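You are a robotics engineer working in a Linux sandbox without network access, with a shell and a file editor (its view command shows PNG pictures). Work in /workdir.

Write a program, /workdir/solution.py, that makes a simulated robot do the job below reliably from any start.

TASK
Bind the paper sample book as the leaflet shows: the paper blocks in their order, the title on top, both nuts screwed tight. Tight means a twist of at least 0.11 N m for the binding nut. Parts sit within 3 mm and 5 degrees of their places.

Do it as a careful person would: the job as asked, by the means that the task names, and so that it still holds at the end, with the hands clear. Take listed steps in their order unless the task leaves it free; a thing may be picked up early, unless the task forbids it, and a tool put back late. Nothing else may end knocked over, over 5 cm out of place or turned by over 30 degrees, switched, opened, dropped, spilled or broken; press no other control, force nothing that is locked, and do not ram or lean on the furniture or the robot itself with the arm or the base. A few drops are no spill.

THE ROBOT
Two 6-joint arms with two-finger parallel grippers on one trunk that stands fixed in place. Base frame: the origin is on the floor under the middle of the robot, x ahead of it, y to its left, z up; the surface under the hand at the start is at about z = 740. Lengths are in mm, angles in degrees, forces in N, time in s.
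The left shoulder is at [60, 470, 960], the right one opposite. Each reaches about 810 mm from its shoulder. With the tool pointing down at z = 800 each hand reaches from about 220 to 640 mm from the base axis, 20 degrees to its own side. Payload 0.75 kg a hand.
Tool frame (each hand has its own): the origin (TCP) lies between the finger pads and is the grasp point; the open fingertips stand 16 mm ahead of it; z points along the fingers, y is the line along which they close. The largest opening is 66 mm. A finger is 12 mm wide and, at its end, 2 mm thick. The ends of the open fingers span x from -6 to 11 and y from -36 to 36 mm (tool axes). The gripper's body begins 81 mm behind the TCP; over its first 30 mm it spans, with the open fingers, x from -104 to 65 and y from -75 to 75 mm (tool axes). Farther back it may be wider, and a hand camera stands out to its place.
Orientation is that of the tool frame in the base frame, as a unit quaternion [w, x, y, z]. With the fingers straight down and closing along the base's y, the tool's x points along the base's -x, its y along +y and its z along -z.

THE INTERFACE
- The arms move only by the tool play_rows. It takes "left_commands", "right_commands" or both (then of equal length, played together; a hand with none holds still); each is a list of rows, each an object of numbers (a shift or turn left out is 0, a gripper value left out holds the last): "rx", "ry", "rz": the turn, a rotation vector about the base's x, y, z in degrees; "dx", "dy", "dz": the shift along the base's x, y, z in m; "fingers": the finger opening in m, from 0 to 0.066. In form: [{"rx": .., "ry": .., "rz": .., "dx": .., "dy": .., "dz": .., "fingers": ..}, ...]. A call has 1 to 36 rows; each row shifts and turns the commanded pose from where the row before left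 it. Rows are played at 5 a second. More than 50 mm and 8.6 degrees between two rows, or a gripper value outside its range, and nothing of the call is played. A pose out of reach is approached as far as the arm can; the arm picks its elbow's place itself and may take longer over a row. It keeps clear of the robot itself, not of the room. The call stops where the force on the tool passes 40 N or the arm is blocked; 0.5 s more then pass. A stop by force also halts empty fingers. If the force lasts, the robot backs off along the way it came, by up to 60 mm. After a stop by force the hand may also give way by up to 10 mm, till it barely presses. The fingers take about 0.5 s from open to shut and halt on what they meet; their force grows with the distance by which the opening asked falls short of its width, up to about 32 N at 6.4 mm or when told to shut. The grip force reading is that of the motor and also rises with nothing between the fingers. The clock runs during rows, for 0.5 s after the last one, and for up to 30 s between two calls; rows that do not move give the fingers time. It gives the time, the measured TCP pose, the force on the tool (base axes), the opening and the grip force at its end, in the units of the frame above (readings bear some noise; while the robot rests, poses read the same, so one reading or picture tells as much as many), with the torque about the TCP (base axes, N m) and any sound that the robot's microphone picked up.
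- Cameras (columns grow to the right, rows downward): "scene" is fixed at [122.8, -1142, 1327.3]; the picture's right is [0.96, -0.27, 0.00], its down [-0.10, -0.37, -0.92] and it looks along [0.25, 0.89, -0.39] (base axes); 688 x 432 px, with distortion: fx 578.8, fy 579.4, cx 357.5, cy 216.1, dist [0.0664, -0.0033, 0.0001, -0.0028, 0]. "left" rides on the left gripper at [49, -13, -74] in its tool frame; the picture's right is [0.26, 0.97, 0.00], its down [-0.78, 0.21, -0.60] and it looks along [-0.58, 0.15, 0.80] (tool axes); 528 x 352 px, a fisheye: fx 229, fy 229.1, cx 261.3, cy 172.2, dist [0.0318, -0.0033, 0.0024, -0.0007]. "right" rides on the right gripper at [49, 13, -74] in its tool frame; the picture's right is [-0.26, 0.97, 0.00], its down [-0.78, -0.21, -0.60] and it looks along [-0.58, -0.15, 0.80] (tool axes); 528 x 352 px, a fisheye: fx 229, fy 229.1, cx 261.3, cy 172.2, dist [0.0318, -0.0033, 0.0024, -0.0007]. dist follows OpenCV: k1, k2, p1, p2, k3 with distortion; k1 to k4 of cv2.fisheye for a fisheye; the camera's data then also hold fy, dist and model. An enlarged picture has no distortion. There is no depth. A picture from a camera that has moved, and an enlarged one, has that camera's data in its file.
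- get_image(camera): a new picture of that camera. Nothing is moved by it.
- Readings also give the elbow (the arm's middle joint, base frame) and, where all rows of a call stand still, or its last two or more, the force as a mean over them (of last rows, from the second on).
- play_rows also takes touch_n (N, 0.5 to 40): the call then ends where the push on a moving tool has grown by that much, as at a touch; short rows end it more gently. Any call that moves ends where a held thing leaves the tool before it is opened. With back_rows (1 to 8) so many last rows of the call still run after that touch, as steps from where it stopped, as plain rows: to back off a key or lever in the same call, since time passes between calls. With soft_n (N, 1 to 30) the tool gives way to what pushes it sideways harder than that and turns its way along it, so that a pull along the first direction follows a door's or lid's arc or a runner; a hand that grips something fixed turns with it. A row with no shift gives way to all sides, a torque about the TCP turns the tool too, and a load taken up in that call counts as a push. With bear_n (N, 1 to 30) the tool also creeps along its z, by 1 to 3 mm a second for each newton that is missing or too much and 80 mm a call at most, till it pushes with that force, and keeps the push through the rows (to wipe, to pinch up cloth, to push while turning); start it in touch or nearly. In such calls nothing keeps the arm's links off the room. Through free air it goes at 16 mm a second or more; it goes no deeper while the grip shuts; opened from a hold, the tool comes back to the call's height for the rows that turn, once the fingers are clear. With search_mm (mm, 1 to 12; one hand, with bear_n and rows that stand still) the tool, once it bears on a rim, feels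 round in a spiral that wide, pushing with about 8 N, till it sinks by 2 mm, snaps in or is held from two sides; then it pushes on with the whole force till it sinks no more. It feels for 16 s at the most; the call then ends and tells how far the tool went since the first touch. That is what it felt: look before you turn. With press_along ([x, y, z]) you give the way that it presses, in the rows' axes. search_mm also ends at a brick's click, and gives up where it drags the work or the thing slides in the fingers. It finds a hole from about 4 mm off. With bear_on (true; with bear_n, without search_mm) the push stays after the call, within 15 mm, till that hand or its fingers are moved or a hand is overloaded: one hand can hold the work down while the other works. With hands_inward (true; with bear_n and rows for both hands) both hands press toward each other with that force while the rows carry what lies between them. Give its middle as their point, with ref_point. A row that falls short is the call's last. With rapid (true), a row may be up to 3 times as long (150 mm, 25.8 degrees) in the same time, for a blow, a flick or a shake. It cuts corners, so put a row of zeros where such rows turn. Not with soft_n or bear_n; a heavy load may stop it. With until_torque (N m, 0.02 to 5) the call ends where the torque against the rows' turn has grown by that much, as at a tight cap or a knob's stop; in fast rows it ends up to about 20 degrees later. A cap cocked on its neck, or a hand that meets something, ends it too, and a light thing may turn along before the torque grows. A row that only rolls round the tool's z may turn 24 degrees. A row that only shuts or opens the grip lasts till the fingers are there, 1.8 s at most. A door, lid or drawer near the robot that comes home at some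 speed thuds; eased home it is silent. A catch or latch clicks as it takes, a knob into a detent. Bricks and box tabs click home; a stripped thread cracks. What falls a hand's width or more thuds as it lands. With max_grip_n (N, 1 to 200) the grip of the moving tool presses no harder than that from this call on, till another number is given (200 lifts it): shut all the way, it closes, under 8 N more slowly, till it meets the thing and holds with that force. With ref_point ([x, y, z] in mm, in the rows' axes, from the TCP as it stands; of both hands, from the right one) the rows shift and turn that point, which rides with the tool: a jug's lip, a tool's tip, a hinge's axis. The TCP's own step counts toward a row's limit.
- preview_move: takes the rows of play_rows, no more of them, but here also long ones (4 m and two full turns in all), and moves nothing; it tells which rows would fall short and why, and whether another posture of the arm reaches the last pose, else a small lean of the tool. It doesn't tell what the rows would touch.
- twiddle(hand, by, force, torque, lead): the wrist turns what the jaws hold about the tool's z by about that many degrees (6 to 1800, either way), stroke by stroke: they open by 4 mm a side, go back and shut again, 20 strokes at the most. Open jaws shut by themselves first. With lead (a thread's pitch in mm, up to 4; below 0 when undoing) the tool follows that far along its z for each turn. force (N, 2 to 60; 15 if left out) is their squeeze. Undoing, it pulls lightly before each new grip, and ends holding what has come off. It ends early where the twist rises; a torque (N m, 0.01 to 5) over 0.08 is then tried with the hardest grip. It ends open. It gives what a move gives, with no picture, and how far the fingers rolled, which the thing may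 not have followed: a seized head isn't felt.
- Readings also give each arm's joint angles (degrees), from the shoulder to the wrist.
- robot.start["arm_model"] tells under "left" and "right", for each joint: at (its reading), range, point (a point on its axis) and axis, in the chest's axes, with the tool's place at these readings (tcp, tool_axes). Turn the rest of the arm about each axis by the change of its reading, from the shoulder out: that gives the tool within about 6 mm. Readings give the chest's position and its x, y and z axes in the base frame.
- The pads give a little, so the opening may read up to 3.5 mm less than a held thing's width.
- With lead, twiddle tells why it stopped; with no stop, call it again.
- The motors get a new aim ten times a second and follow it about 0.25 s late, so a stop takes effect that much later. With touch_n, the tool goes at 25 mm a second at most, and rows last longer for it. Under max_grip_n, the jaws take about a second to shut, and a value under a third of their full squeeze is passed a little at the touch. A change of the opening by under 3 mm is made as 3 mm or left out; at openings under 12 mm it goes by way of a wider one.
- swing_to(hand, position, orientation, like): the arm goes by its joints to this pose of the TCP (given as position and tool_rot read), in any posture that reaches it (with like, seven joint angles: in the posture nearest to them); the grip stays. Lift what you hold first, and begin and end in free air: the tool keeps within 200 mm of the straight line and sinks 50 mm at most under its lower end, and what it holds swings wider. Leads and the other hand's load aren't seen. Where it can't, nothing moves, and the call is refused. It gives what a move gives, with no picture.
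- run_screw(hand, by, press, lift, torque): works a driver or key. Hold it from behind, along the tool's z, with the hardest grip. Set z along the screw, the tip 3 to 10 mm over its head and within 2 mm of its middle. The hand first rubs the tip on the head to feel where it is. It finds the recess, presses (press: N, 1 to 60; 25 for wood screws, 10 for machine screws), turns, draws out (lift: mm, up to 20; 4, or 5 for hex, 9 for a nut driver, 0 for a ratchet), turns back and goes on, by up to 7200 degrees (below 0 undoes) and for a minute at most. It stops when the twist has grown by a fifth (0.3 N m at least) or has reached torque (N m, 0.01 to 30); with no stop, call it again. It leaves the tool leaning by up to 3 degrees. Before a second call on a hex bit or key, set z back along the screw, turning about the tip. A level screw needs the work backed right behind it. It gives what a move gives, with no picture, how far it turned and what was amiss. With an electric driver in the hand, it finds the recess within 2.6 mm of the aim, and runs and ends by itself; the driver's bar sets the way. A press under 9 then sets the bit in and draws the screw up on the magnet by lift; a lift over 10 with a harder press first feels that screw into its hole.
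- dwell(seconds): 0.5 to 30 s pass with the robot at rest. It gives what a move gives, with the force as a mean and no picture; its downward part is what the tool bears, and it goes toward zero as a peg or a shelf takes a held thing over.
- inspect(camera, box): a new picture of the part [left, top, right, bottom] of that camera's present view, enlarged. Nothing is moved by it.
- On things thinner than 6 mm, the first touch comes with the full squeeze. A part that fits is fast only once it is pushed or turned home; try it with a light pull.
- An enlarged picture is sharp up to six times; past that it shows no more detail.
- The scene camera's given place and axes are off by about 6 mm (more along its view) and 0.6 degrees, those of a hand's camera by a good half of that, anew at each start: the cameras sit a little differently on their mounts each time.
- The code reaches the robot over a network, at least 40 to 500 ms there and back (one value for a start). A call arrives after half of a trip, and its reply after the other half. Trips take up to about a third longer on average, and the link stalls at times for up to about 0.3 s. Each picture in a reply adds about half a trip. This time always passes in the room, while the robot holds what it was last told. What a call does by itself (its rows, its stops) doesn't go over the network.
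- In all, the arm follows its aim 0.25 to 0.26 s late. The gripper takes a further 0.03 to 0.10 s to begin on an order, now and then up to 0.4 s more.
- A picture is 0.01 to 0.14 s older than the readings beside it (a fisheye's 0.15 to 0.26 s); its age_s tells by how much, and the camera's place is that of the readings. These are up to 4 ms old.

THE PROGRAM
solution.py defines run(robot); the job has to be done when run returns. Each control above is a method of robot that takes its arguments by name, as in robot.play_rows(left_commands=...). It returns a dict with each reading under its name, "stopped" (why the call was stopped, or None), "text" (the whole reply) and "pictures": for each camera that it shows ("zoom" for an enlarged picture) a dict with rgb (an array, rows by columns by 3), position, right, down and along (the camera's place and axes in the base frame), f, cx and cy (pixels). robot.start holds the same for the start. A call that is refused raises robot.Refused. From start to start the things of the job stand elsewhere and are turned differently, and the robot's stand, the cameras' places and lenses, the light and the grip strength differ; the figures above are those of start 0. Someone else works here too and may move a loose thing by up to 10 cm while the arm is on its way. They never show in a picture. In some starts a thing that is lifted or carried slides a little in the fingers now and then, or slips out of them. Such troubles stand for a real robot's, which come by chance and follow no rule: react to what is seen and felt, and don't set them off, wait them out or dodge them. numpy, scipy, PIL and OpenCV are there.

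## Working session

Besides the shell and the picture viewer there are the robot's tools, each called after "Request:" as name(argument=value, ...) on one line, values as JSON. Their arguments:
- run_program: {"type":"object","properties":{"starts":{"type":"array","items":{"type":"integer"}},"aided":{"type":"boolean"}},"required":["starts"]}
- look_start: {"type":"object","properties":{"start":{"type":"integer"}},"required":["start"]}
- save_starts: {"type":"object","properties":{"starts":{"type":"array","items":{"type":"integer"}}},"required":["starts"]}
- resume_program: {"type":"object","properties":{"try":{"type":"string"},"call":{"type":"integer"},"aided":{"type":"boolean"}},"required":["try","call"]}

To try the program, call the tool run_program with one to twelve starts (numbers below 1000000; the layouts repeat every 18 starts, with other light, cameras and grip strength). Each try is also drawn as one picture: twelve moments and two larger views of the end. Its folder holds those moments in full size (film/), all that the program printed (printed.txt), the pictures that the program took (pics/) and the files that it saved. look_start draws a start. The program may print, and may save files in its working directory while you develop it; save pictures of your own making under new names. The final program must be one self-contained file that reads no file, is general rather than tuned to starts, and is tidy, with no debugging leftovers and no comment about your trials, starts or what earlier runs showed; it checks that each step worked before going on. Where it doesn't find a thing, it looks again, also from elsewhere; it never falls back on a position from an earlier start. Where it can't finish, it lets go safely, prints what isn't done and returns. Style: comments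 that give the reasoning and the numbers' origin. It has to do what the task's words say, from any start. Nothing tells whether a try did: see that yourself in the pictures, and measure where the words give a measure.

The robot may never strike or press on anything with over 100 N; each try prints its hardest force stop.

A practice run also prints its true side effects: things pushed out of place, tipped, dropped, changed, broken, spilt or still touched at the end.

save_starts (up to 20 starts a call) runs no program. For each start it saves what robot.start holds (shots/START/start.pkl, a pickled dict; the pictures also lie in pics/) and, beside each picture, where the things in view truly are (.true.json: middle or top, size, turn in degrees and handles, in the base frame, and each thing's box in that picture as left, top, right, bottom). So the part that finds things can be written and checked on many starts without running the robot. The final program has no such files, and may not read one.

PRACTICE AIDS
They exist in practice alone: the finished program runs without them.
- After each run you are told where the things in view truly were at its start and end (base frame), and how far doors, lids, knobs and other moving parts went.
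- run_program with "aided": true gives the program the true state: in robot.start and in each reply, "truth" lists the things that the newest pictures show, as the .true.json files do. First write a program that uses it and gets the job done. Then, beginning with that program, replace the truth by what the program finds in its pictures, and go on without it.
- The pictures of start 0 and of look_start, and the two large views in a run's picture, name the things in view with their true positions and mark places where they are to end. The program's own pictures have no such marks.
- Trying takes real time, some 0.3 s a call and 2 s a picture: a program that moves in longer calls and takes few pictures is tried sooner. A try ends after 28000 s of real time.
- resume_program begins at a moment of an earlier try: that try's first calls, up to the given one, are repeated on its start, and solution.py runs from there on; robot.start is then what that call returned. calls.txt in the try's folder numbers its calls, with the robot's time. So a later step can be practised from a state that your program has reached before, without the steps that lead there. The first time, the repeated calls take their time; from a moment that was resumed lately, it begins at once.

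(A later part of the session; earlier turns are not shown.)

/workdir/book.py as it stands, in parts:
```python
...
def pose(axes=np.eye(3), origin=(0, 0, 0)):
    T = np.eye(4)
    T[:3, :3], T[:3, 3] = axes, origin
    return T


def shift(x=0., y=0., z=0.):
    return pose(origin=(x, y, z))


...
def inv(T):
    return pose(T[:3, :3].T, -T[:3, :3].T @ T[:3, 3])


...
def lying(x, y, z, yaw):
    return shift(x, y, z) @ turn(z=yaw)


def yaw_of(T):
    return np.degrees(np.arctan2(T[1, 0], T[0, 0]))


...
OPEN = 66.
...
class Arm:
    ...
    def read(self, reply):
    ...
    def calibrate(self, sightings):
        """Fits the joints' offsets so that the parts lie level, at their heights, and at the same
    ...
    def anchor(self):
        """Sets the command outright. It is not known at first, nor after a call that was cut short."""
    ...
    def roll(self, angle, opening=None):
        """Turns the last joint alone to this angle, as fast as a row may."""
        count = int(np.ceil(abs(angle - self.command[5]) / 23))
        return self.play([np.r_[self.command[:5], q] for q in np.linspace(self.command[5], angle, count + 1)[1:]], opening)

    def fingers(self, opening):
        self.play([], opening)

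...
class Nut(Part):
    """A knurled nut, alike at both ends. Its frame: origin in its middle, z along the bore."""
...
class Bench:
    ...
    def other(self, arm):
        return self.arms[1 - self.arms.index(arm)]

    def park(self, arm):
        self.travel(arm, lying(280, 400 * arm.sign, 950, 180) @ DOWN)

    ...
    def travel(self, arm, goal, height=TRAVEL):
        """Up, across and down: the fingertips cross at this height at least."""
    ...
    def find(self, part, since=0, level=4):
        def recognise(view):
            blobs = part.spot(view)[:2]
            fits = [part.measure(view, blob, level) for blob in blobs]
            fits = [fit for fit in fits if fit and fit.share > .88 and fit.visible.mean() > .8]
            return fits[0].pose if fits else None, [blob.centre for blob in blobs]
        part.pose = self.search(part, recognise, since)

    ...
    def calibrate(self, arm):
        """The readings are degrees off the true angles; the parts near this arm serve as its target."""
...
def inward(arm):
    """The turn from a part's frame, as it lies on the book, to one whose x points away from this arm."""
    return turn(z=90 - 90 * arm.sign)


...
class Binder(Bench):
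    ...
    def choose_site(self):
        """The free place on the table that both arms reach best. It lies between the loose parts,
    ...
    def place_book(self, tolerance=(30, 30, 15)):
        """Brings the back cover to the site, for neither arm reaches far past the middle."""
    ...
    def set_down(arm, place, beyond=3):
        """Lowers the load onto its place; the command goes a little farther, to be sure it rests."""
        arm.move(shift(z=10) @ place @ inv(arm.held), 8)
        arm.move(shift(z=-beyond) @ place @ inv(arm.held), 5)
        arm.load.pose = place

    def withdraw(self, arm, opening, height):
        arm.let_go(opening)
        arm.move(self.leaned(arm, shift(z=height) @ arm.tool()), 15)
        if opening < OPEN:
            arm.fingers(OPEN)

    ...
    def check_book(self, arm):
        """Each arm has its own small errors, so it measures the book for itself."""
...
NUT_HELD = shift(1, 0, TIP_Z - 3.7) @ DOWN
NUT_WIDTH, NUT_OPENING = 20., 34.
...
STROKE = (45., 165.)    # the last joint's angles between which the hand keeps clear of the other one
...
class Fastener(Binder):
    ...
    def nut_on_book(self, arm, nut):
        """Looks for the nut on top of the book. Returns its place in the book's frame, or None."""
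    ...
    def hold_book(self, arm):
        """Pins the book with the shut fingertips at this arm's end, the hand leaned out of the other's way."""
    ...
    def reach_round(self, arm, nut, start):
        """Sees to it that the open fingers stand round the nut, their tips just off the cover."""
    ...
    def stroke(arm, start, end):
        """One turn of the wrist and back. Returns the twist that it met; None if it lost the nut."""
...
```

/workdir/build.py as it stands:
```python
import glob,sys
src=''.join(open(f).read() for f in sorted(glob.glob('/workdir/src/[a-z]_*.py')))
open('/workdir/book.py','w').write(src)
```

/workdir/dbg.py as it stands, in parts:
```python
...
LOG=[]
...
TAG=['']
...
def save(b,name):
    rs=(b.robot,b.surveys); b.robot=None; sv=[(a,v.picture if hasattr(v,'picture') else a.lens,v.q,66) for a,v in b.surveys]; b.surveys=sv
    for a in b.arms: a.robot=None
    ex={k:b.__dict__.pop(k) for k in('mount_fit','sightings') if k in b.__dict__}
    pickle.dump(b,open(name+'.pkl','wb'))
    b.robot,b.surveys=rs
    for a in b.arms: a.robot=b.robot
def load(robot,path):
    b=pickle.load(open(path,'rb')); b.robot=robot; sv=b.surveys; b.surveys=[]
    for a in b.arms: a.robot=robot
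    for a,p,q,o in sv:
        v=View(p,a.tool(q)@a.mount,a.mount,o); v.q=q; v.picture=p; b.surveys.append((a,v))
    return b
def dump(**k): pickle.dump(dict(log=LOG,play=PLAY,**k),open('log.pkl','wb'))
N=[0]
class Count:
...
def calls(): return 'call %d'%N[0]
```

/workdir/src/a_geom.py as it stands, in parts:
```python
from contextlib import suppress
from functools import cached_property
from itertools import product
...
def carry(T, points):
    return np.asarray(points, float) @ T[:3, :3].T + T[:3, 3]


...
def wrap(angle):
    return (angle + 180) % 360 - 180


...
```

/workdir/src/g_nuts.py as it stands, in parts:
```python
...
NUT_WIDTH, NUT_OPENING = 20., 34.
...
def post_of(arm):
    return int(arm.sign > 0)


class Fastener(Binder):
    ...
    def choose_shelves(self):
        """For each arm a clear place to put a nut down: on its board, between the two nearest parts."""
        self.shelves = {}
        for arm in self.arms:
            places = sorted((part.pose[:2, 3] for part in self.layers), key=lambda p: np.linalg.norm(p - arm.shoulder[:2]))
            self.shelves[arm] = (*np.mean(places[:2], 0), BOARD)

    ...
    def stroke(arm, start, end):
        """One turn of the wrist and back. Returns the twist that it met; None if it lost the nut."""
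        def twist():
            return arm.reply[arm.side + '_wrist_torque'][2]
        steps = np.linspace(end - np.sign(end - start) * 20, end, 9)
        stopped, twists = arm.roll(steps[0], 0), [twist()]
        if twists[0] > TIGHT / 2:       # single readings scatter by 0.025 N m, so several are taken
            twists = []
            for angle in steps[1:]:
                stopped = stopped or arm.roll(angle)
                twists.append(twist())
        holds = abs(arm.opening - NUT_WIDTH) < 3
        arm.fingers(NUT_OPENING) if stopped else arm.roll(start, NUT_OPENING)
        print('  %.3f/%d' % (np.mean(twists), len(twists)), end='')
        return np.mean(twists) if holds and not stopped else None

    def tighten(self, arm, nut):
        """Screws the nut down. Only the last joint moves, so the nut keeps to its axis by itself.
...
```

```bash
cd /workdir; cat > solution.py <<'E'
import sys,traceback; sys.path.insert(0,'/workdir')
from dbg import *
def run(robot):
  try:
    robot=Count(robot); N[0]=837
    b=load(robot,'/workdir/runs/037_start1/nut1.pkl')
    for a in b.arms: a.read(robot.start)
    arm=b.arms[1]; nut=Nut(); b.check_book(arm); b.book.nuts[0]=None
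    print(b.nut_on_book(arm,nut)); b.book.nuts[0]=51
    def ang():
        r=robot.get_image(camera='right'); t={x['name']+str(round(x['middle'][1],-1)):x for x in r['truth'] if x['name'] in('binding nut','front cover')}
        return {k:[v for kk,v in x.items() if 'turn' in kk] for k,x in t.items()}
    holder,(start,end)=b.other(arm),STROKE[::-arm.sign]
    yaw=yaw_of(b.book.pose@inward(arm)); b.hold_book(holder)
    b.travel(arm, lying(*nut.pose[:3, 3], yaw) @ shift(z=28) @ inv(NUT_HELD)); arm.roll(start,NUT_OPENING)
    b.reach_round(arm,nut,start); print(ang())
    b.stroke(arm,start,end); print(ang())
    b.reach_round(arm,nut,start); save(b,'x'); print(calls())
    arm.fingers(0); print('grip',arm.reply['right_gripper_force'],arm.opening)
    for sgn,n,st in ((1,14,.5),(-1,30,.5),(1,30,.5)):
      for k in range(n):
        arm.roll(arm.command[5]+sgn*st); print('%.1f %.2f %.2f'%(arm.command[5],arm.q[5]-arm.command[5],arm.reply['right_wrist_torque'][2]),end=' | ')
        if k%5==4: print(ang())
      print(ang())
  except Exception: traceback.print_exc(file=sys.stdout)
  finally: dump()
E
```

```text
(no output)
```

Request:
resume_program(try="037_start1", call=837, aided=true)

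```text
start 1: the program ran to its end; ended at 1419 s after 46 calls; force stops 0; side effects: none; picture: runs/038_start1/film.png
truly, at the start (base frame, mm): back cover middle [487.0, 40.0, 768.0], turned -125.0 degrees; blue paper block middle [482.0, -239.0, 760.0], turned -90.0 degrees; green paper block middle [401.0, 361.0, 760.0], turned -92.0 degrees; yellow paper block middle [591.0, 355.0, 760.0], turned -95.0 degrees; pink paper block middle [387.0, -240.0, 760.0], turned -90.0 degrees; white paper block middle [496.0, 358.0, 760.0], turned -92.0 degrees; front cover middle [577.0, -238.0, 757.0], turned -92.0 degrees; binding nut middle [463.0, 214.0, 750.0], turned 179.0 degrees; binding nut middle [594.0, -119.0, 753.0], turned 71.0 degrees; cover board middle [472.0, -229.0, 748.0], turned -89.0 degrees; paper board middle [485.0, 348.0, 748.0], turned -92.0 degrees
truly, at the end (base frame, mm): back cover middle [381.0, 13.0, 768.0], turned -85.0 degrees; blue paper block middle [381.0, 12.0, 747.0], turned -85.0 degrees; green paper block middle [381.0, 12.0, 755.0], turned -85.0 degrees; yellow paper block middle [381.0, 12.0, 763.0], turned -85.0 degrees; pink paper block middle [381.0, 12.0, 771.0], turned -85.0 degrees; white paper block middle [381.0, 12.0, 779.0], turned -85.0 degrees; front cover middle [380.0, 12.0, 784.0], turned -85.0 degrees; binding nut middle [401.0, 62.0, 796.0], turned -4.0 degrees; binding nut middle [406.0, -42.0, 791.0], turned 87.0 degrees; paper board middle [491.0, 350.0, 748.0], turned -92.0 degrees; cover board middle [472.0, -229.0, 748.0], turned -89.0 degrees
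Traceback (most recent call last):
  File "solution.py", line 8, in run
    arm=b.arms[1]; nut=Nut(); b.check_book(arm); b.book.nuts[0]=None
                              ~~~~~~~~~~~~^^^^^
  File "/workdir/book.py", line 1102, in check_book
    if not self.locate(self.book, arm):
           ~~~~~~~~~~~^^^^^^^^^^^^^^^^
  File "/workdir/book.py", line 937, in locate
    self.find(thing, len(self.surveys), level)
    ~~~~~~~~~^^^^^^^^^^^^^^^^^^^^^^^^^^^^^^^^^
  File "/workdir/book.py", line 857, in find
    part.pose = self.search(part, recognise, since)
                ~~~~~~~~~~~^^^^^^^^^^^^^^^^^^^^^^^^
  File "/workdir/book.py", line 849, in search
    raise Trouble(f'the {thing.name} is nowhere to be seen')
book.Trouble: the book is nowhere to be seen
```

View /workdir/runs/038_start1/film.png

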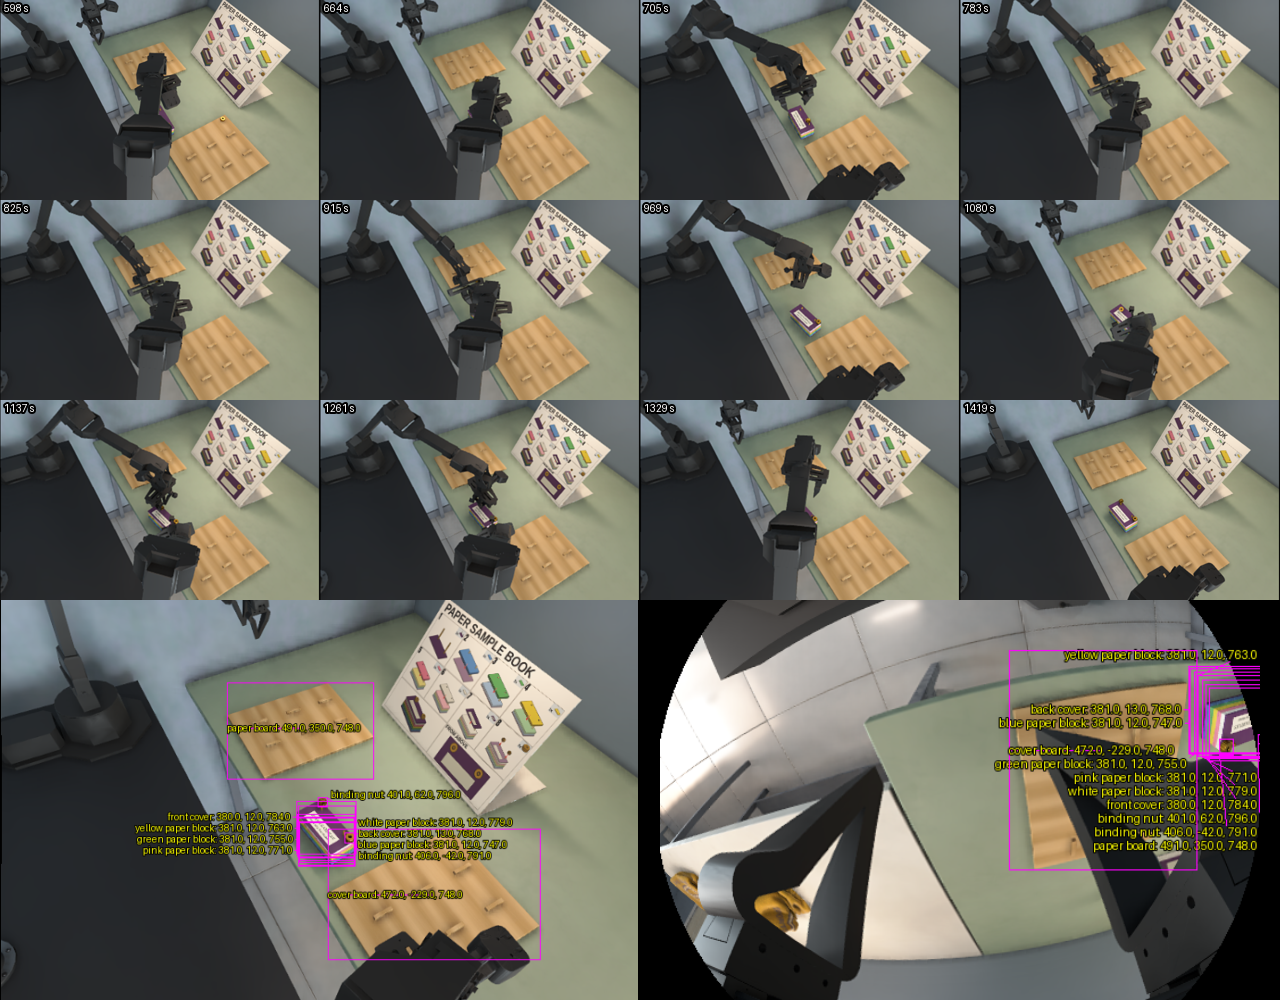

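```bash
cd /workdir; diff <(head -837 runs/037_start1/calls.txt) <(head -837 runs/038_start1/calls.txt) | head -20; head -5 runs/038_start1/calls.txt; sed -n 395,405p runs/037_start1/calls.txt;  sed -n 395,405p runs/038_start1/calls.txt
```

```text
491,837c491,837
< 491 738.8 s play_rows
< 492 741.0 s play_rows
< 493 743.1 s play_rows
< 494 745.3 s play_rows
< 495 747.5 s play_rows
< 496 749.6 s play_rows
< 497 751.8 s play_rows
< 498 754.0 s play_rows
< 499 756.1 s play_rows
< 500 758.3 s play_rows
< 501 760.5 s play_rows
< 502 762.6 s play_rows
< 503 762.7 s inspect
< 504 765.1 s play_rows
< 505 767.2 s play_rows
< 506 769.4 s play_rows
< 507 771.6 s play_rows
< 508 773.8 s play_rows
< 509 776.0 s play_rows
1 0.8 s swing_to
2 4.2 s play_rows
3 4.9 s swing_to
4 7.9 s play_rows
5 11.7 s play_rows
395 593.4 s play_rows
396 594.3 s play_rows
397 596.1 s play_rows
398 597.1 s play_rows
399 598.5 s play_rows
400 598.5 s inspect
401 608.2 s play_rows
402 609.1 s play_rows
403 609.2 s get_image
404 609.5 s inspect
405 612.1 s play_rows
395 593.4 s play_rows
396 594.3 s play_rows
397 596.1 s play_rows
398 597.1 s play_rows
399 598.5 s play_rows
400 598.5 s inspect
401 608.2 s play_rows
402 609.1 s play_rows
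403 609.2 s get_image
404 609.5 s inspect
405 612.1 s play_rows
```

```bash
cd /workdir
cat > src/h_run.py <<'E'


# ---------------------------------------------------------------- the job

class Job(Fastener):
    def prepare(self):
        for arm in self.arms:
            arm.anchor()
            self.park(arm)
        for part in self.layers + [self.book]:
            self.find(part)
        for arm in self.arms:
            self.calibrate(arm)
        self.choose_site()
        self.choose_shelves()
        self.place_book()

    def steps(self):
        return [('laying the back cover ready', self.prepare),
                *[(f'threading the {part.name}', partial(self.add_layer, part)) for part in self.layers],
                ('screwing on the first nut', self.add_nut), ('screwing on the second nut', self.add_nut)]

    def clear_hands(self):
        """Puts back what a hand still holds, lets go and takes both hands away."""
        for arm in sorted(self.arms, key=lambda arm: arm is not self.busy):
            with suppress(Trouble, self.robot.Refused):
                if arm.load:
                    self.travel(arm, shift(z=25) @ arm.load.pose @ inv(arm.held))
                    self.set_down(arm, arm.load.pose)
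            with suppress(Trouble, self.robot.Refused):
                if arm.opening < OPEN - 5 or arm.load:
                    self.withdraw(arm, min(OPEN, arm.opening + 12), 45)
            with suppress(Trouble, self.robot.Refused):
                self.park(arm)


def run(robot):
    job = Job(robot)
    steps = job.steps()
    try:
        while steps:
            steps[0][1]()
            steps.pop(0)
        print('The book is bound.')
    except (Trouble, robot.Refused) as trouble:
        print(f'Stopped: {trouble}. Not done: {", ".join(name for name, step in steps)}.')
    job.clear_hands()
E
sed -i 's/from functools import cached_property/from functools import cached_property, partial/' src/a_geom.py
python - <<'E'
s=open('/workdir/src/g_nuts.py').read()
s=s.replace("""        holds = abs(arm.opening - NUT_WIDTH) < 3
""","""        holds = abs(arm.opening - NUT_WIDTH) < 3
        if len(twists) > 1: print(' g%.0f' % arm.reply[arm.side + '_gripper_force'], end='')
""")
open('/workdir/src/g_nuts.py','w').write(s)
E
python build.py
cat >> dbg.py <<'E'
def verdict(robot):
    """compact truth check (aided runs only)"""
    r=robot.get_image(camera='scene'); T=r.get('truth')
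    if not T: return 'unaided'
    B=[t for t in T if t['name']=='back cover']
    if not B: return 'no back cover'
    key=[k for k in B[0] if 'turn' in k][0]
    F=inv(lying(*B[0]['middle'][:2],740,B[0][key])); out=[]
    for t in T:
        if any(w in t['name'] for w in('block','front','nut')):
            p=carry(F,t['middle']); out.append('%s %.0f,%.0f,%.1f/%.0f'%(t['name'][:3],*p,wrap(t[key]-B[0][key])))
    return '; '.join(out)
E
cat > drv_full.py <<'E'
import sys,traceback,io,time; sys.path.insert(0,'/workdir')
from dbg import *
RETIGHT=True
def run(robot):
  out=sys.stdout; sys.stdout=open('out.txt','w',buffering=1); t0=time.time(); robot=Count(robot); end='OK'
  b=Job(robot)
  try:
    for k,(name,step) in enumerate(b.steps()):
        TAG[0]='nut%d'%(k-7) if k>6 else name.split()[2]; print('==',name,calls(),'pic',len(LOG)); step(); save(b,'s%d'%k)
        if k==7: first=b.arms[0] if b.book.nuts[1] else b.arms[1]
    print('V1',verdict(robot))
    if RETIGHT:
        TAG[0]='re'; nut=Nut(); b.check_book(first); b.book.nuts[post_of(first)]=None
        print('re',first.side,b.nut_on_book(first,nut)); b.book.nuts[post_of(first)]=51; b.tighten(first,nut)
  except Exception as e: traceback.print_exc(file=sys.stdout); end='FAIL %s: %r'%(name,e)
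  try:
    b.clear_hands(); print('V2',verdict(robot))
  except Exception as e: traceback.print_exc(file=sys.stdout)
  print('END',end,calls(),'real %.0f'%(time.time()-t0)); dump(); sys.stdout=out; print(end)
E
cp drv_full.py solution.py; python -c "
import json;print(json.load(open('shots/1/pics/000_scene.true.json'))['things'][0])"
```

```text
{'name': 'back cover', 'centre': [487.0, 40.0, 768.0], 'size': [127.0, 60.0, 56.0], 'yaw': -125.0, 'tilt': 0, 'foot_top_z': [740.0, 796.0]}
```

Request:
run_program(starts=[2,6,9,10,13,17], aided=true)

```text
start 2: the program ran to its end; ended at 1256 s after 796 calls; force stops 0; side effects: none; picture: runs/039_start2/film.png
truly, at the start (base frame, mm): back cover middle [536.0, 10.0, 768.0], turned 166.0 degrees; blue paper block middle [489.0, -280.0, 760.0], turned -95.0 degrees; green paper block middle [398.0, 357.0, 760.0], turned -98.0 degrees; yellow paper block middle [586.0, 332.0, 760.0], turned -101.0 degrees; pink paper block middle [395.0, -274.0, 760.0], turned -95.0 degrees; white paper block middle [492.0, 344.0, 760.0], turned -98.0 degrees; front cover middle [584.0, -287.0, 757.0], turned -97.0 degrees; binding nut middle [363.0, 219.0, 750.0], turned 0.0 degrees; binding nut middle [563.0, -153.0, 753.0], turned -33.0 degrees; cover board middle [480.0, -270.0, 748.0], turned -94.0 degrees
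truly, at the end (base frame, mm): back cover middle [360.0, 15.0, 768.0], turned -85.0 degrees; blue paper block middle [359.0, 16.0, 747.0], turned -85.0 degrees; green paper block middle [359.0, 16.0, 755.0], turned -85.0 degrees; yellow paper block middle [359.0, 16.0, 763.0], turned -85.0 degrees; pink paper block middle [359.0, 16.0, 771.0], turned -85.0 degrees; white paper block middle [360.0, 16.0, 779.0], turned -85.0 degrees; front cover middle [360.0, 16.0, 784.0], turned -85.0 degrees; binding nut middle [374.0, 57.0, 791.0], turned -84.0 degrees; binding nut middle [381.0, -23.0, 791.0], turned 42.0 degrees; paper board middle [480.0, 335.0, 748.0], turned -97.0 degrees; cover board middle [480.0, -270.0, 748.0], turned -94.0 degrees
FAIL screwing on the second nut: IndexError('list index out of range')

start 6: the program ran to its end; ended at 996 s after 612 calls; force stops 0; side effects: none; picture: runs/039_start6/film.png
truly, at the start (base frame, mm): back cover middle [402.0, 112.0, 768.0], turned -82.0 degrees; blue paper block middle [380.0, -255.0, 760.0], turned -95.0 degrees; green paper block middle [289.0, 402.0, 760.0], turned -85.0 degrees; yellow paper block middle [478.0, 420.0, 760.0], turned -88.0 degrees; pink paper block middle [285.0, -248.0, 760.0], turned -95.0 degrees; white paper block middle [384.0, 411.0, 760.0], turned -85.0 degrees; front cover middle [475.0, -261.0, 757.0], turned -97.0 degrees; binding nut middle [284.0, 279.0, 753.0], turned 177.0 degrees; binding nut middle [397.0, -115.0, 750.0], turned -171.0 degrees; cover board middle [371.0, -244.0, 748.0], turned -94.0 degrees; sample book leaflet middle [658.0, 120.0, 873.0], turned -88.0 degrees; paper board middle [375.0, 400.0, 748.0], turned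 -84.0 degrees
truly, at the end (base frame, mm): back cover middle [285.0, 5.0, 768.0], turned -95.0 degrees; blue paper block middle [284.0, 4.0, 747.0], turned -95.0 degrees; green paper block middle [285.0, 5.0, 755.0], turned -95.0 degrees; yellow paper block middle [284.0, 5.0, 763.0], turned -95.0 degrees; pink paper block middle [285.0, 5.0, 771.0], turned -95.0 degrees; white paper block middle [285.0, 5.0, 779.0], turned -95.0 degrees; front cover middle [285.0, 5.0, 784.0], turned -95.0 degrees; binding nut middle [306.0, 43.0, 791.0], turned 59.0 degrees; binding nut middle [397.0, -115.0, 750.0], turned -171.0 degrees; paper board middle [376.0, 402.0, 748.0], turned -85.0 degrees; cover board middle [371.0, -244.0, 748.0], turned -94.0 degrees
FAIL screwing on the second nut: Refused('row 1 steps farther than a row can; nothing moved')

start 9: the program ran to its end; ended at 964 s after 609 calls; force stops 0; side effects: none; picture: runs/039_start9/film.png
truly, at the start (base frame, mm): back cover middle [487.0, 67.0, 768.0], turned 46.0 degrees; blue paper block middle [449.0, -211.0, 760.0], turned -91.0 degrees; green paper block middle [365.0, 365.0, 760.0], turned -91.0 degrees; yellow paper block middle [555.0, 365.0, 760.0], turned -93.0 degrees; pink paper block middle [354.0, -211.0, 760.0], turned -91.0 degrees; white paper block middle [460.0, 365.0, 760.0], turned -90.0 degrees; front cover middle [544.0, -210.0, 757.0], turned -93.0 degrees; binding nut middle [293.0, 288.0, 749.0], turned 155.0 degrees; binding nut middle [329.0, -102.0, 753.0], turned 162.0 degrees; cover board middle [439.0, -201.0, 748.0], turned -90.0 degrees; paper board middle [450.0, 355.0, 748.0], turned -90.0 degrees
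truly, at the end (base frame, mm): back cover middle [340.0, -3.0, 768.0], turned -92.0 degrees; blue paper block middle [339.0, -3.0, 747.0], turned -91.0 degrees; green paper block middle [339.0, -3.0, 755.0], turned -91.0 degrees; yellow paper block middle [339.0, -3.0, 763.0], turned -91.0 degrees; pink paper block middle [339.0, -3.0, 771.0], turned -91.0 degrees; white paper block middle [339.0, -3.0, 779.0], turned -91.0 degrees; front cover middle [340.0, -3.0, 784.0], turned -91.0 degrees; binding nut middle [293.0, 288.0, 749.0], turned 155.0 degrees; binding nut middle [356.0, -43.0, 791.0], turned 166.0 degrees; paper board middle [450.0, 355.0, 748.0], turned -90.0 degrees; cover board middle [439.0, -201.0, 748.0], turned -90.0 degrees
FAIL screwing on the second nut: Refused('row 1 steps farther than a row can; nothing moved')

start 10: the program ran to its end; ended at 103 s after 54 calls; force stops 0; side effects: none; picture: runs/039_start10/film.png
truly, at the start (base frame, mm): back cover middle [500.0, 70.0, 768.0], turned -154.0 degrees; blue paper block middle [486.0, -303.0, 760.0], turned -94.0 degrees; green paper block middle [397.0, 321.0, 760.0], turned -95.0 degrees; yellow paper block middle [586.0, 305.0, 760.0], turned -98.0 degrees; pink paper block middle [391.0, -298.0, 760.0], turned -94.0 degrees; white paper block middle [491.0, 313.0, 760.0], turned -95.0 degrees; front cover middle [581.0, -308.0, 757.0], turned -96.0 degrees; binding nut middle [416.0, 177.0, 749.0], turned 106.0 degrees; binding nut middle [502.0, -162.0, 749.0], turned -54.0 degrees; cover board middle [476.0, -292.0, 748.0], turned -93.0 degrees; paper board middle [481.0, 304.0, 748.0], turned -95.0 degrees
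truly, at the end (base frame, mm): back cover middle [500.0, 70.0, 768.0], turned -154.0 degrees; blue paper block middle [486.0, -303.0, 760.0], turned -94.0 degrees; green paper block middle [397.0, 321.0, 760.0], turned -95.0 degrees; yellow paper block middle [586.0, 305.0, 760.0], turned -98.0 degrees; pink paper block middle [391.0, -298.0, 760.0], turned -94.0 degrees; white paper block middle [491.0, 313.0, 760.0], turned -95.0 degrees; front cover middle [581.0, -308.0, 757.0], turned -96.0 degrees; binding nut middle [416.0, 177.0, 749.0], turned 106.0 degrees; binding nut middle [502.0, -162.0, 749.0], turned -54.0 degrees; paper board middle [481.0, 304.0, 748.0], turned -95.0 degrees; cover board middle [476.0, -292.0, 748.0], turned -93.0 degrees
FAIL laying the back cover ready: Trouble('the left arm cannot reach [539.  83. 850.]')

start 13: the program ran to its end; ended at 1094 s after 720 calls; force stops 0; side effects: none; picture: runs/039_start13/film.png
truly, at the start (base frame, mm): back cover middle [489.0, 122.0, 768.0], turned 100.0 degrees; blue paper block middle [456.0, -171.0, 760.0], turned -90.0 degrees; green paper block middle [359.0, 436.0, 760.0], turned -92.0 degrees; yellow paper block middle [549.0, 431.0, 760.0], turned -95.0 degrees; pink paper block middle [361.0, -173.0, 760.0], turned -90.0 degrees; white paper block middle [454.0, 434.0, 760.0], turned -92.0 degrees; front cover middle [551.0, -169.0, 757.0], turned -92.0 degrees; binding nut middle [535.0, 270.0, 745.0], turned -55.0 degrees; binding nut middle [302.0, -223.0, 753.0], turned 16.0 degrees; paper board middle [444.0, 424.0, 748.0], turned -92.0 degrees; cover board middle [445.0, -161.0, 748.0], turned -89.0 degrees; sample book leaflet middle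 [741.0, 166.0, 873.0], turned -99.0 degrees
truly, at the end (base frame, mm): back cover middle [355.0, -49.0, 768.0], turned 78.0 degrees; blue paper block middle [355.0, -50.0, 747.0], turned 79.0 degrees; green paper block middle [355.0, -50.0, 755.0], turned 79.0 degrees; yellow paper block middle [355.0, -50.0, 763.0], turned 79.0 degrees; pink paper block middle [355.0, -50.0, 771.0], turned 78.0 degrees; white paper block middle [355.0, -50.0, 779.0], turned 79.0 degrees; front cover middle [355.0, -50.0, 784.0], turned 79.0 degrees; binding nut middle [535.0, 270.0, 745.0], turned -55.0 degrees; binding nut middle [346.0, -7.0, 791.0], turned 142.0 degrees; sample book leaflet middle [741.0, 166.0, 873.0], turned -99.0 degrees; paper board middle [444.0, 424.0, 748.0], turned -92.0 degrees; cover board middle [437.0, -234.0, 748.0], turned -81.0 degrees
FAIL screwing on the second nut: Refused('row 1 steps farther than a row can; nothing moved')

start 17: the program ran to its end; ended at 813 s after 497 calls; force stops 0; side effects: none; picture: runs/039_start17/film.png
truly, at the start (base frame, mm): back cover middle [485.0, 138.0, 768.0], turned 123.0 degrees; blue paper block middle [498.0, -187.0, 760.0], turned -93.0 degrees; green paper block middle [409.0, 401.0, 760.0], turned -91.0 degrees; yellow paper block middle [599.0, 400.0, 760.0], turned -94.0 degrees; pink paper block middle [403.0, -183.0, 760.0], turned -94.0 degrees; white paper block middle [504.0, 401.0, 760.0], turned -90.0 degrees; front cover middle [593.0, -191.0, 757.0], turned -96.0 degrees; binding nut middle [338.0, 411.0, 750.0], turned -170.0 degrees; binding nut middle [565.0, -92.0, 753.0], turned 25.0 degrees; paper board middle [493.0, 391.0, 748.0], turned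 -90.0 degrees; cover board middle [489.0, -177.0, 748.0], turned -93.0 degrees; sample book leaflet middle [764.0, 48.0, 873.0], turned -89.0 degrees
truly, at the end (base frame, mm): back cover middle [373.0, 38.0, 768.0], turned -90.0 degrees; blue paper block middle [373.0, 38.0, 747.0], turned -90.0 degrees; green paper block middle [374.0, 37.0, 755.0], turned -90.0 degrees; yellow paper block middle [373.0, 38.0, 763.0], turned -90.0 degrees; pink paper block middle [373.0, 37.0, 771.0], turned -90.0 degrees; white paper block middle [373.0, 37.0, 779.0], turned -90.0 degrees; front cover middle [373.0, 38.0, 784.0], turned -90.0 degrees; binding nut middle [318.0, 389.0, 745.0], turned 180.0 degrees; binding nut middle [565.0, -92.0, 753.0], turned 25.0 degrees; paper board middle [494.0, 391.0, 748.0], turned -90.0 degrees; cover board middle [489.0, -177.0, 748.0], turned -93.0 degrees
FAIL screwing on the first nut: Refused('row 1 steps farther than a row can; nothing moved')
```

```bash
cd /workdir; for s in 6 9 17 10; do echo "#### $s"; grep -v '^  \(pick miss\|held change\|tips\|gaps\)' runs/039_start$s/out.txt | cut -c1-170 | tail -32; done
```

```text
#### 6
    ~~~~~~~^^^^^^^^^^^
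  File "/workdir/book.py", line 788, in go
    return self.travel(arm, goal, height)
           ~~~~~~~~~~~^^^^^^^^^^^^^^^^^^^
  File "/workdir/book.py", line 798, in travel
    stopped = arm.move(stop)
  File "/workdir/book.py", line 481, in move
    stopped = self.play([q - (up + down) / 2 - way * (up - down) / 2 for q, way in zip(path[1:], ways)])
  File "/workdir/dbg.py", line 16, in play
    q0=self.q.copy(); r=_play(self,c,*a,**k)
                        ~~~~~^^^^^^^^^^^^^^^
  File "/workdir/book.py", line 446, in play
    stopped = self.read(self.robot.play_rows(**{self.side + '_commands': rows[first:first + 36]}))['stopped']
                        ~~~~~~~~~~~~~~~~~~~~^^^^^^^^^^^^^^^^^^^^^^^^^^^^^^^^^^^^^^^^^^^^^^^^^^^^^
  File "/workdir/dbg.py", line 39, in g
    N[0]+=1; out=f(*a,**kw)
                 ~^^^^^^^^^
           ~~~~~~~~~~~~^^
Refused: row 1 steps farther than a row can; nothing moved
Traceback (most recent call last):
  File "solution.py", line 17, in run
    b.clear_hands(); print('V2',verdict(robot))
                                ~~~~~~~^^^^^^^
  File "/workdir/dbg.py", line 52, in verdict
    key=[k for k in B[0] if 'turn' in k][0]
        ~~~~~~~~~~~~~~~~~~~~~~~~~~~~~~~~^^^
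IndexError: list index out of range
END FAIL screwing on the second nut: Refused('row 1 steps farther than a row can; nothing moved') call 612 real 1835
#### 9
  File "/workdir/book.py", line 481, in move
    stopped = self.play([q - (up + down) / 2 - way * (up - down) / 2 for q, way in zip(path[1:], ways)])
  File "/workdir/dbg.py", line 16, in play
    q0=self.q.copy(); r=_play(self,c,*a,**k)
                        ~~~~~^^^^^^^^^^^^^^^
  File "/workdir/book.py", line 446, in play
    stopped = self.read(self.robot.play_rows(**{self.side + '_commands': rows[first:first + 36]}))['stopped']
                        ~~~~~~~~~~~~~~~~~~~~^^^^^^^^^^^^^^^^^^^^^^^^^^^^^^^^^^^^^^^^^^^^^^^^^^^^^
  File "/workdir/dbg.py", line 39, in g
    N[0]+=1; out=f(*a,**kw)
                 ~^^^^^^^^^
           ~~~~~~~~~~~~^^
Refused: row 1 steps farther than a row can; nothing moved

During handling of the above exception, another exception occurred:

Traceback (most recent call last):
  File "solution.py", line 17, in run
    b.clear_hands(); print('V2',verdict(robot))
    ~~~~~~~~~~~~~^^
  File "/workdir/book.py", line 1467, in clear_hands
    with suppress(Trouble, self.robot.Refused):
         ~~~~~~~~^^^^^^^^^^^^^^^^^^^^^^^^^^^^^
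TypeError: issubclass() arg 2 must be a class, a tuple of classes, or a union
END FAIL screwing on the second nut: Refused('row 1 steps farther than a row can; nothing moved') call 609 real 1757
#### 17
  File "/workdir/book.py", line 1252, in pick_nut
    self.withdraw(arm, NUT_OPENING + 4, 30)
    ~~~~~~~~~~~~~^^^^^^^^^^^^^^^^^^^^^^^^^^
  File "/workdir/book.py", line 1001, in withdraw
    arm.move(self.leaned(arm, shift(z=height) @ arm.tool()), 15)
    ~~~~~~~~^^^^^^^^^^^^^^^^^^^^^^^^^^^^^^^^^^^^^^^^^^^^^^^^^^^^
  File "/workdir/book.py", line 481, in move
    stopped = self.play([q - (up + down) / 2 - way * (up - down) / 2 for q, way in zip(path[1:], ways)])
  File "/workdir/dbg.py", line 16, in play
    q0=self.q.copy(); r=_play(self,c,*a,**k)
                        ~~~~~^^^^^^^^^^^^^^^
  File "/workdir/book.py", line 446, in play
    stopped = self.read(self.robot.play_rows(**{self.side + '_commands': rows[first:first + 36]}))['stopped']
                        ~~~~~~~~~~~~~~~~~~~~^^^^^^^^^^^^^^^^^^^^^^^^^^^^^^^^^^^^^^^^^^^^^^^^^^^^^
  File "/workdir/dbg.py", line 39, in g
    N[0]+=1; out=f(*a,**kw)
                 ~^^^^^^^^^
           ~~~~~~~~~~~~^^
Refused: row 1 steps farther than a row can; nothing moved
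Traceback (most recent call last):
  File "solution.py", line 17, in run
    b.clear_hands(); print('V2',verdict(robot))
                                ~~~~~~~^^^^^^^
  File "/workdir/dbg.py", line 52, in verdict
    key=[k for k in B[0] if 'turn' in k][0]
        ~~~~~~~~~~~~~~~~~~~~~~~~~~~~~~~~^^^
IndexError: list index out of range
END FAIL screwing on the first nut: Refused('row 1 steps farther than a row can; nothing moved') call 497 real 1036
#### 10
== laying the back cover ready call 0 pic 0
Traceback (most recent call last):
  File "solution.py", line 9, in run
    TAG[0]='nut%d'%(k-7) if k>6 else name.split()[2]; print('==',name,calls(),'pic',len(LOG)); step(); save(b,'s%d'%k)
                                                                                               ~~~~^^
  File "/workdir/book.py", line 1453, in prepare
    self.place_book()
    ~~~~~~~~~~~~~~~^^
  File "/workdir/book.py", line 976, in place_book
    self.go(arm, shift(z=45) @ book.pose @ grip)
    ~~~~~~~^^^^^^^^^^^^^^^^^^^^^^^^^^^^^^^^^^^^^
  File "/workdir/book.py", line 788, in go
    return self.travel(arm, goal, height)
           ~~~~~~~~~~~^^^^^^^^^^^^^^^^^^^
  File "/workdir/book.py", line 798, in travel
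    stopped = arm.move(stop)
  File "/workdir/book.py", line 466, in move
    raise Trouble(f'the {self.side} arm cannot reach {goal[:3, 3].round()}')
book.Trouble: the left arm cannot reach [539.  83. 850.]
Traceback (most recent call last):
  File "solution.py", line 17, in run
    b.clear_hands(); print('V2',verdict(robot))
                                ~~~~~~~^^^^^^^
  File "/workdir/dbg.py", line 52, in verdict
    key=[k for k in B[0] if 'turn' in k][0]
        ~~~~~~~~~~~~~~~~~~~~~~~~~~~~~~~~^^^
IndexError: list index out of range
END FAIL laying the back cover ready: Trouble('the left arm cannot reach [539.  83. 850.]') call 54 real 120
```

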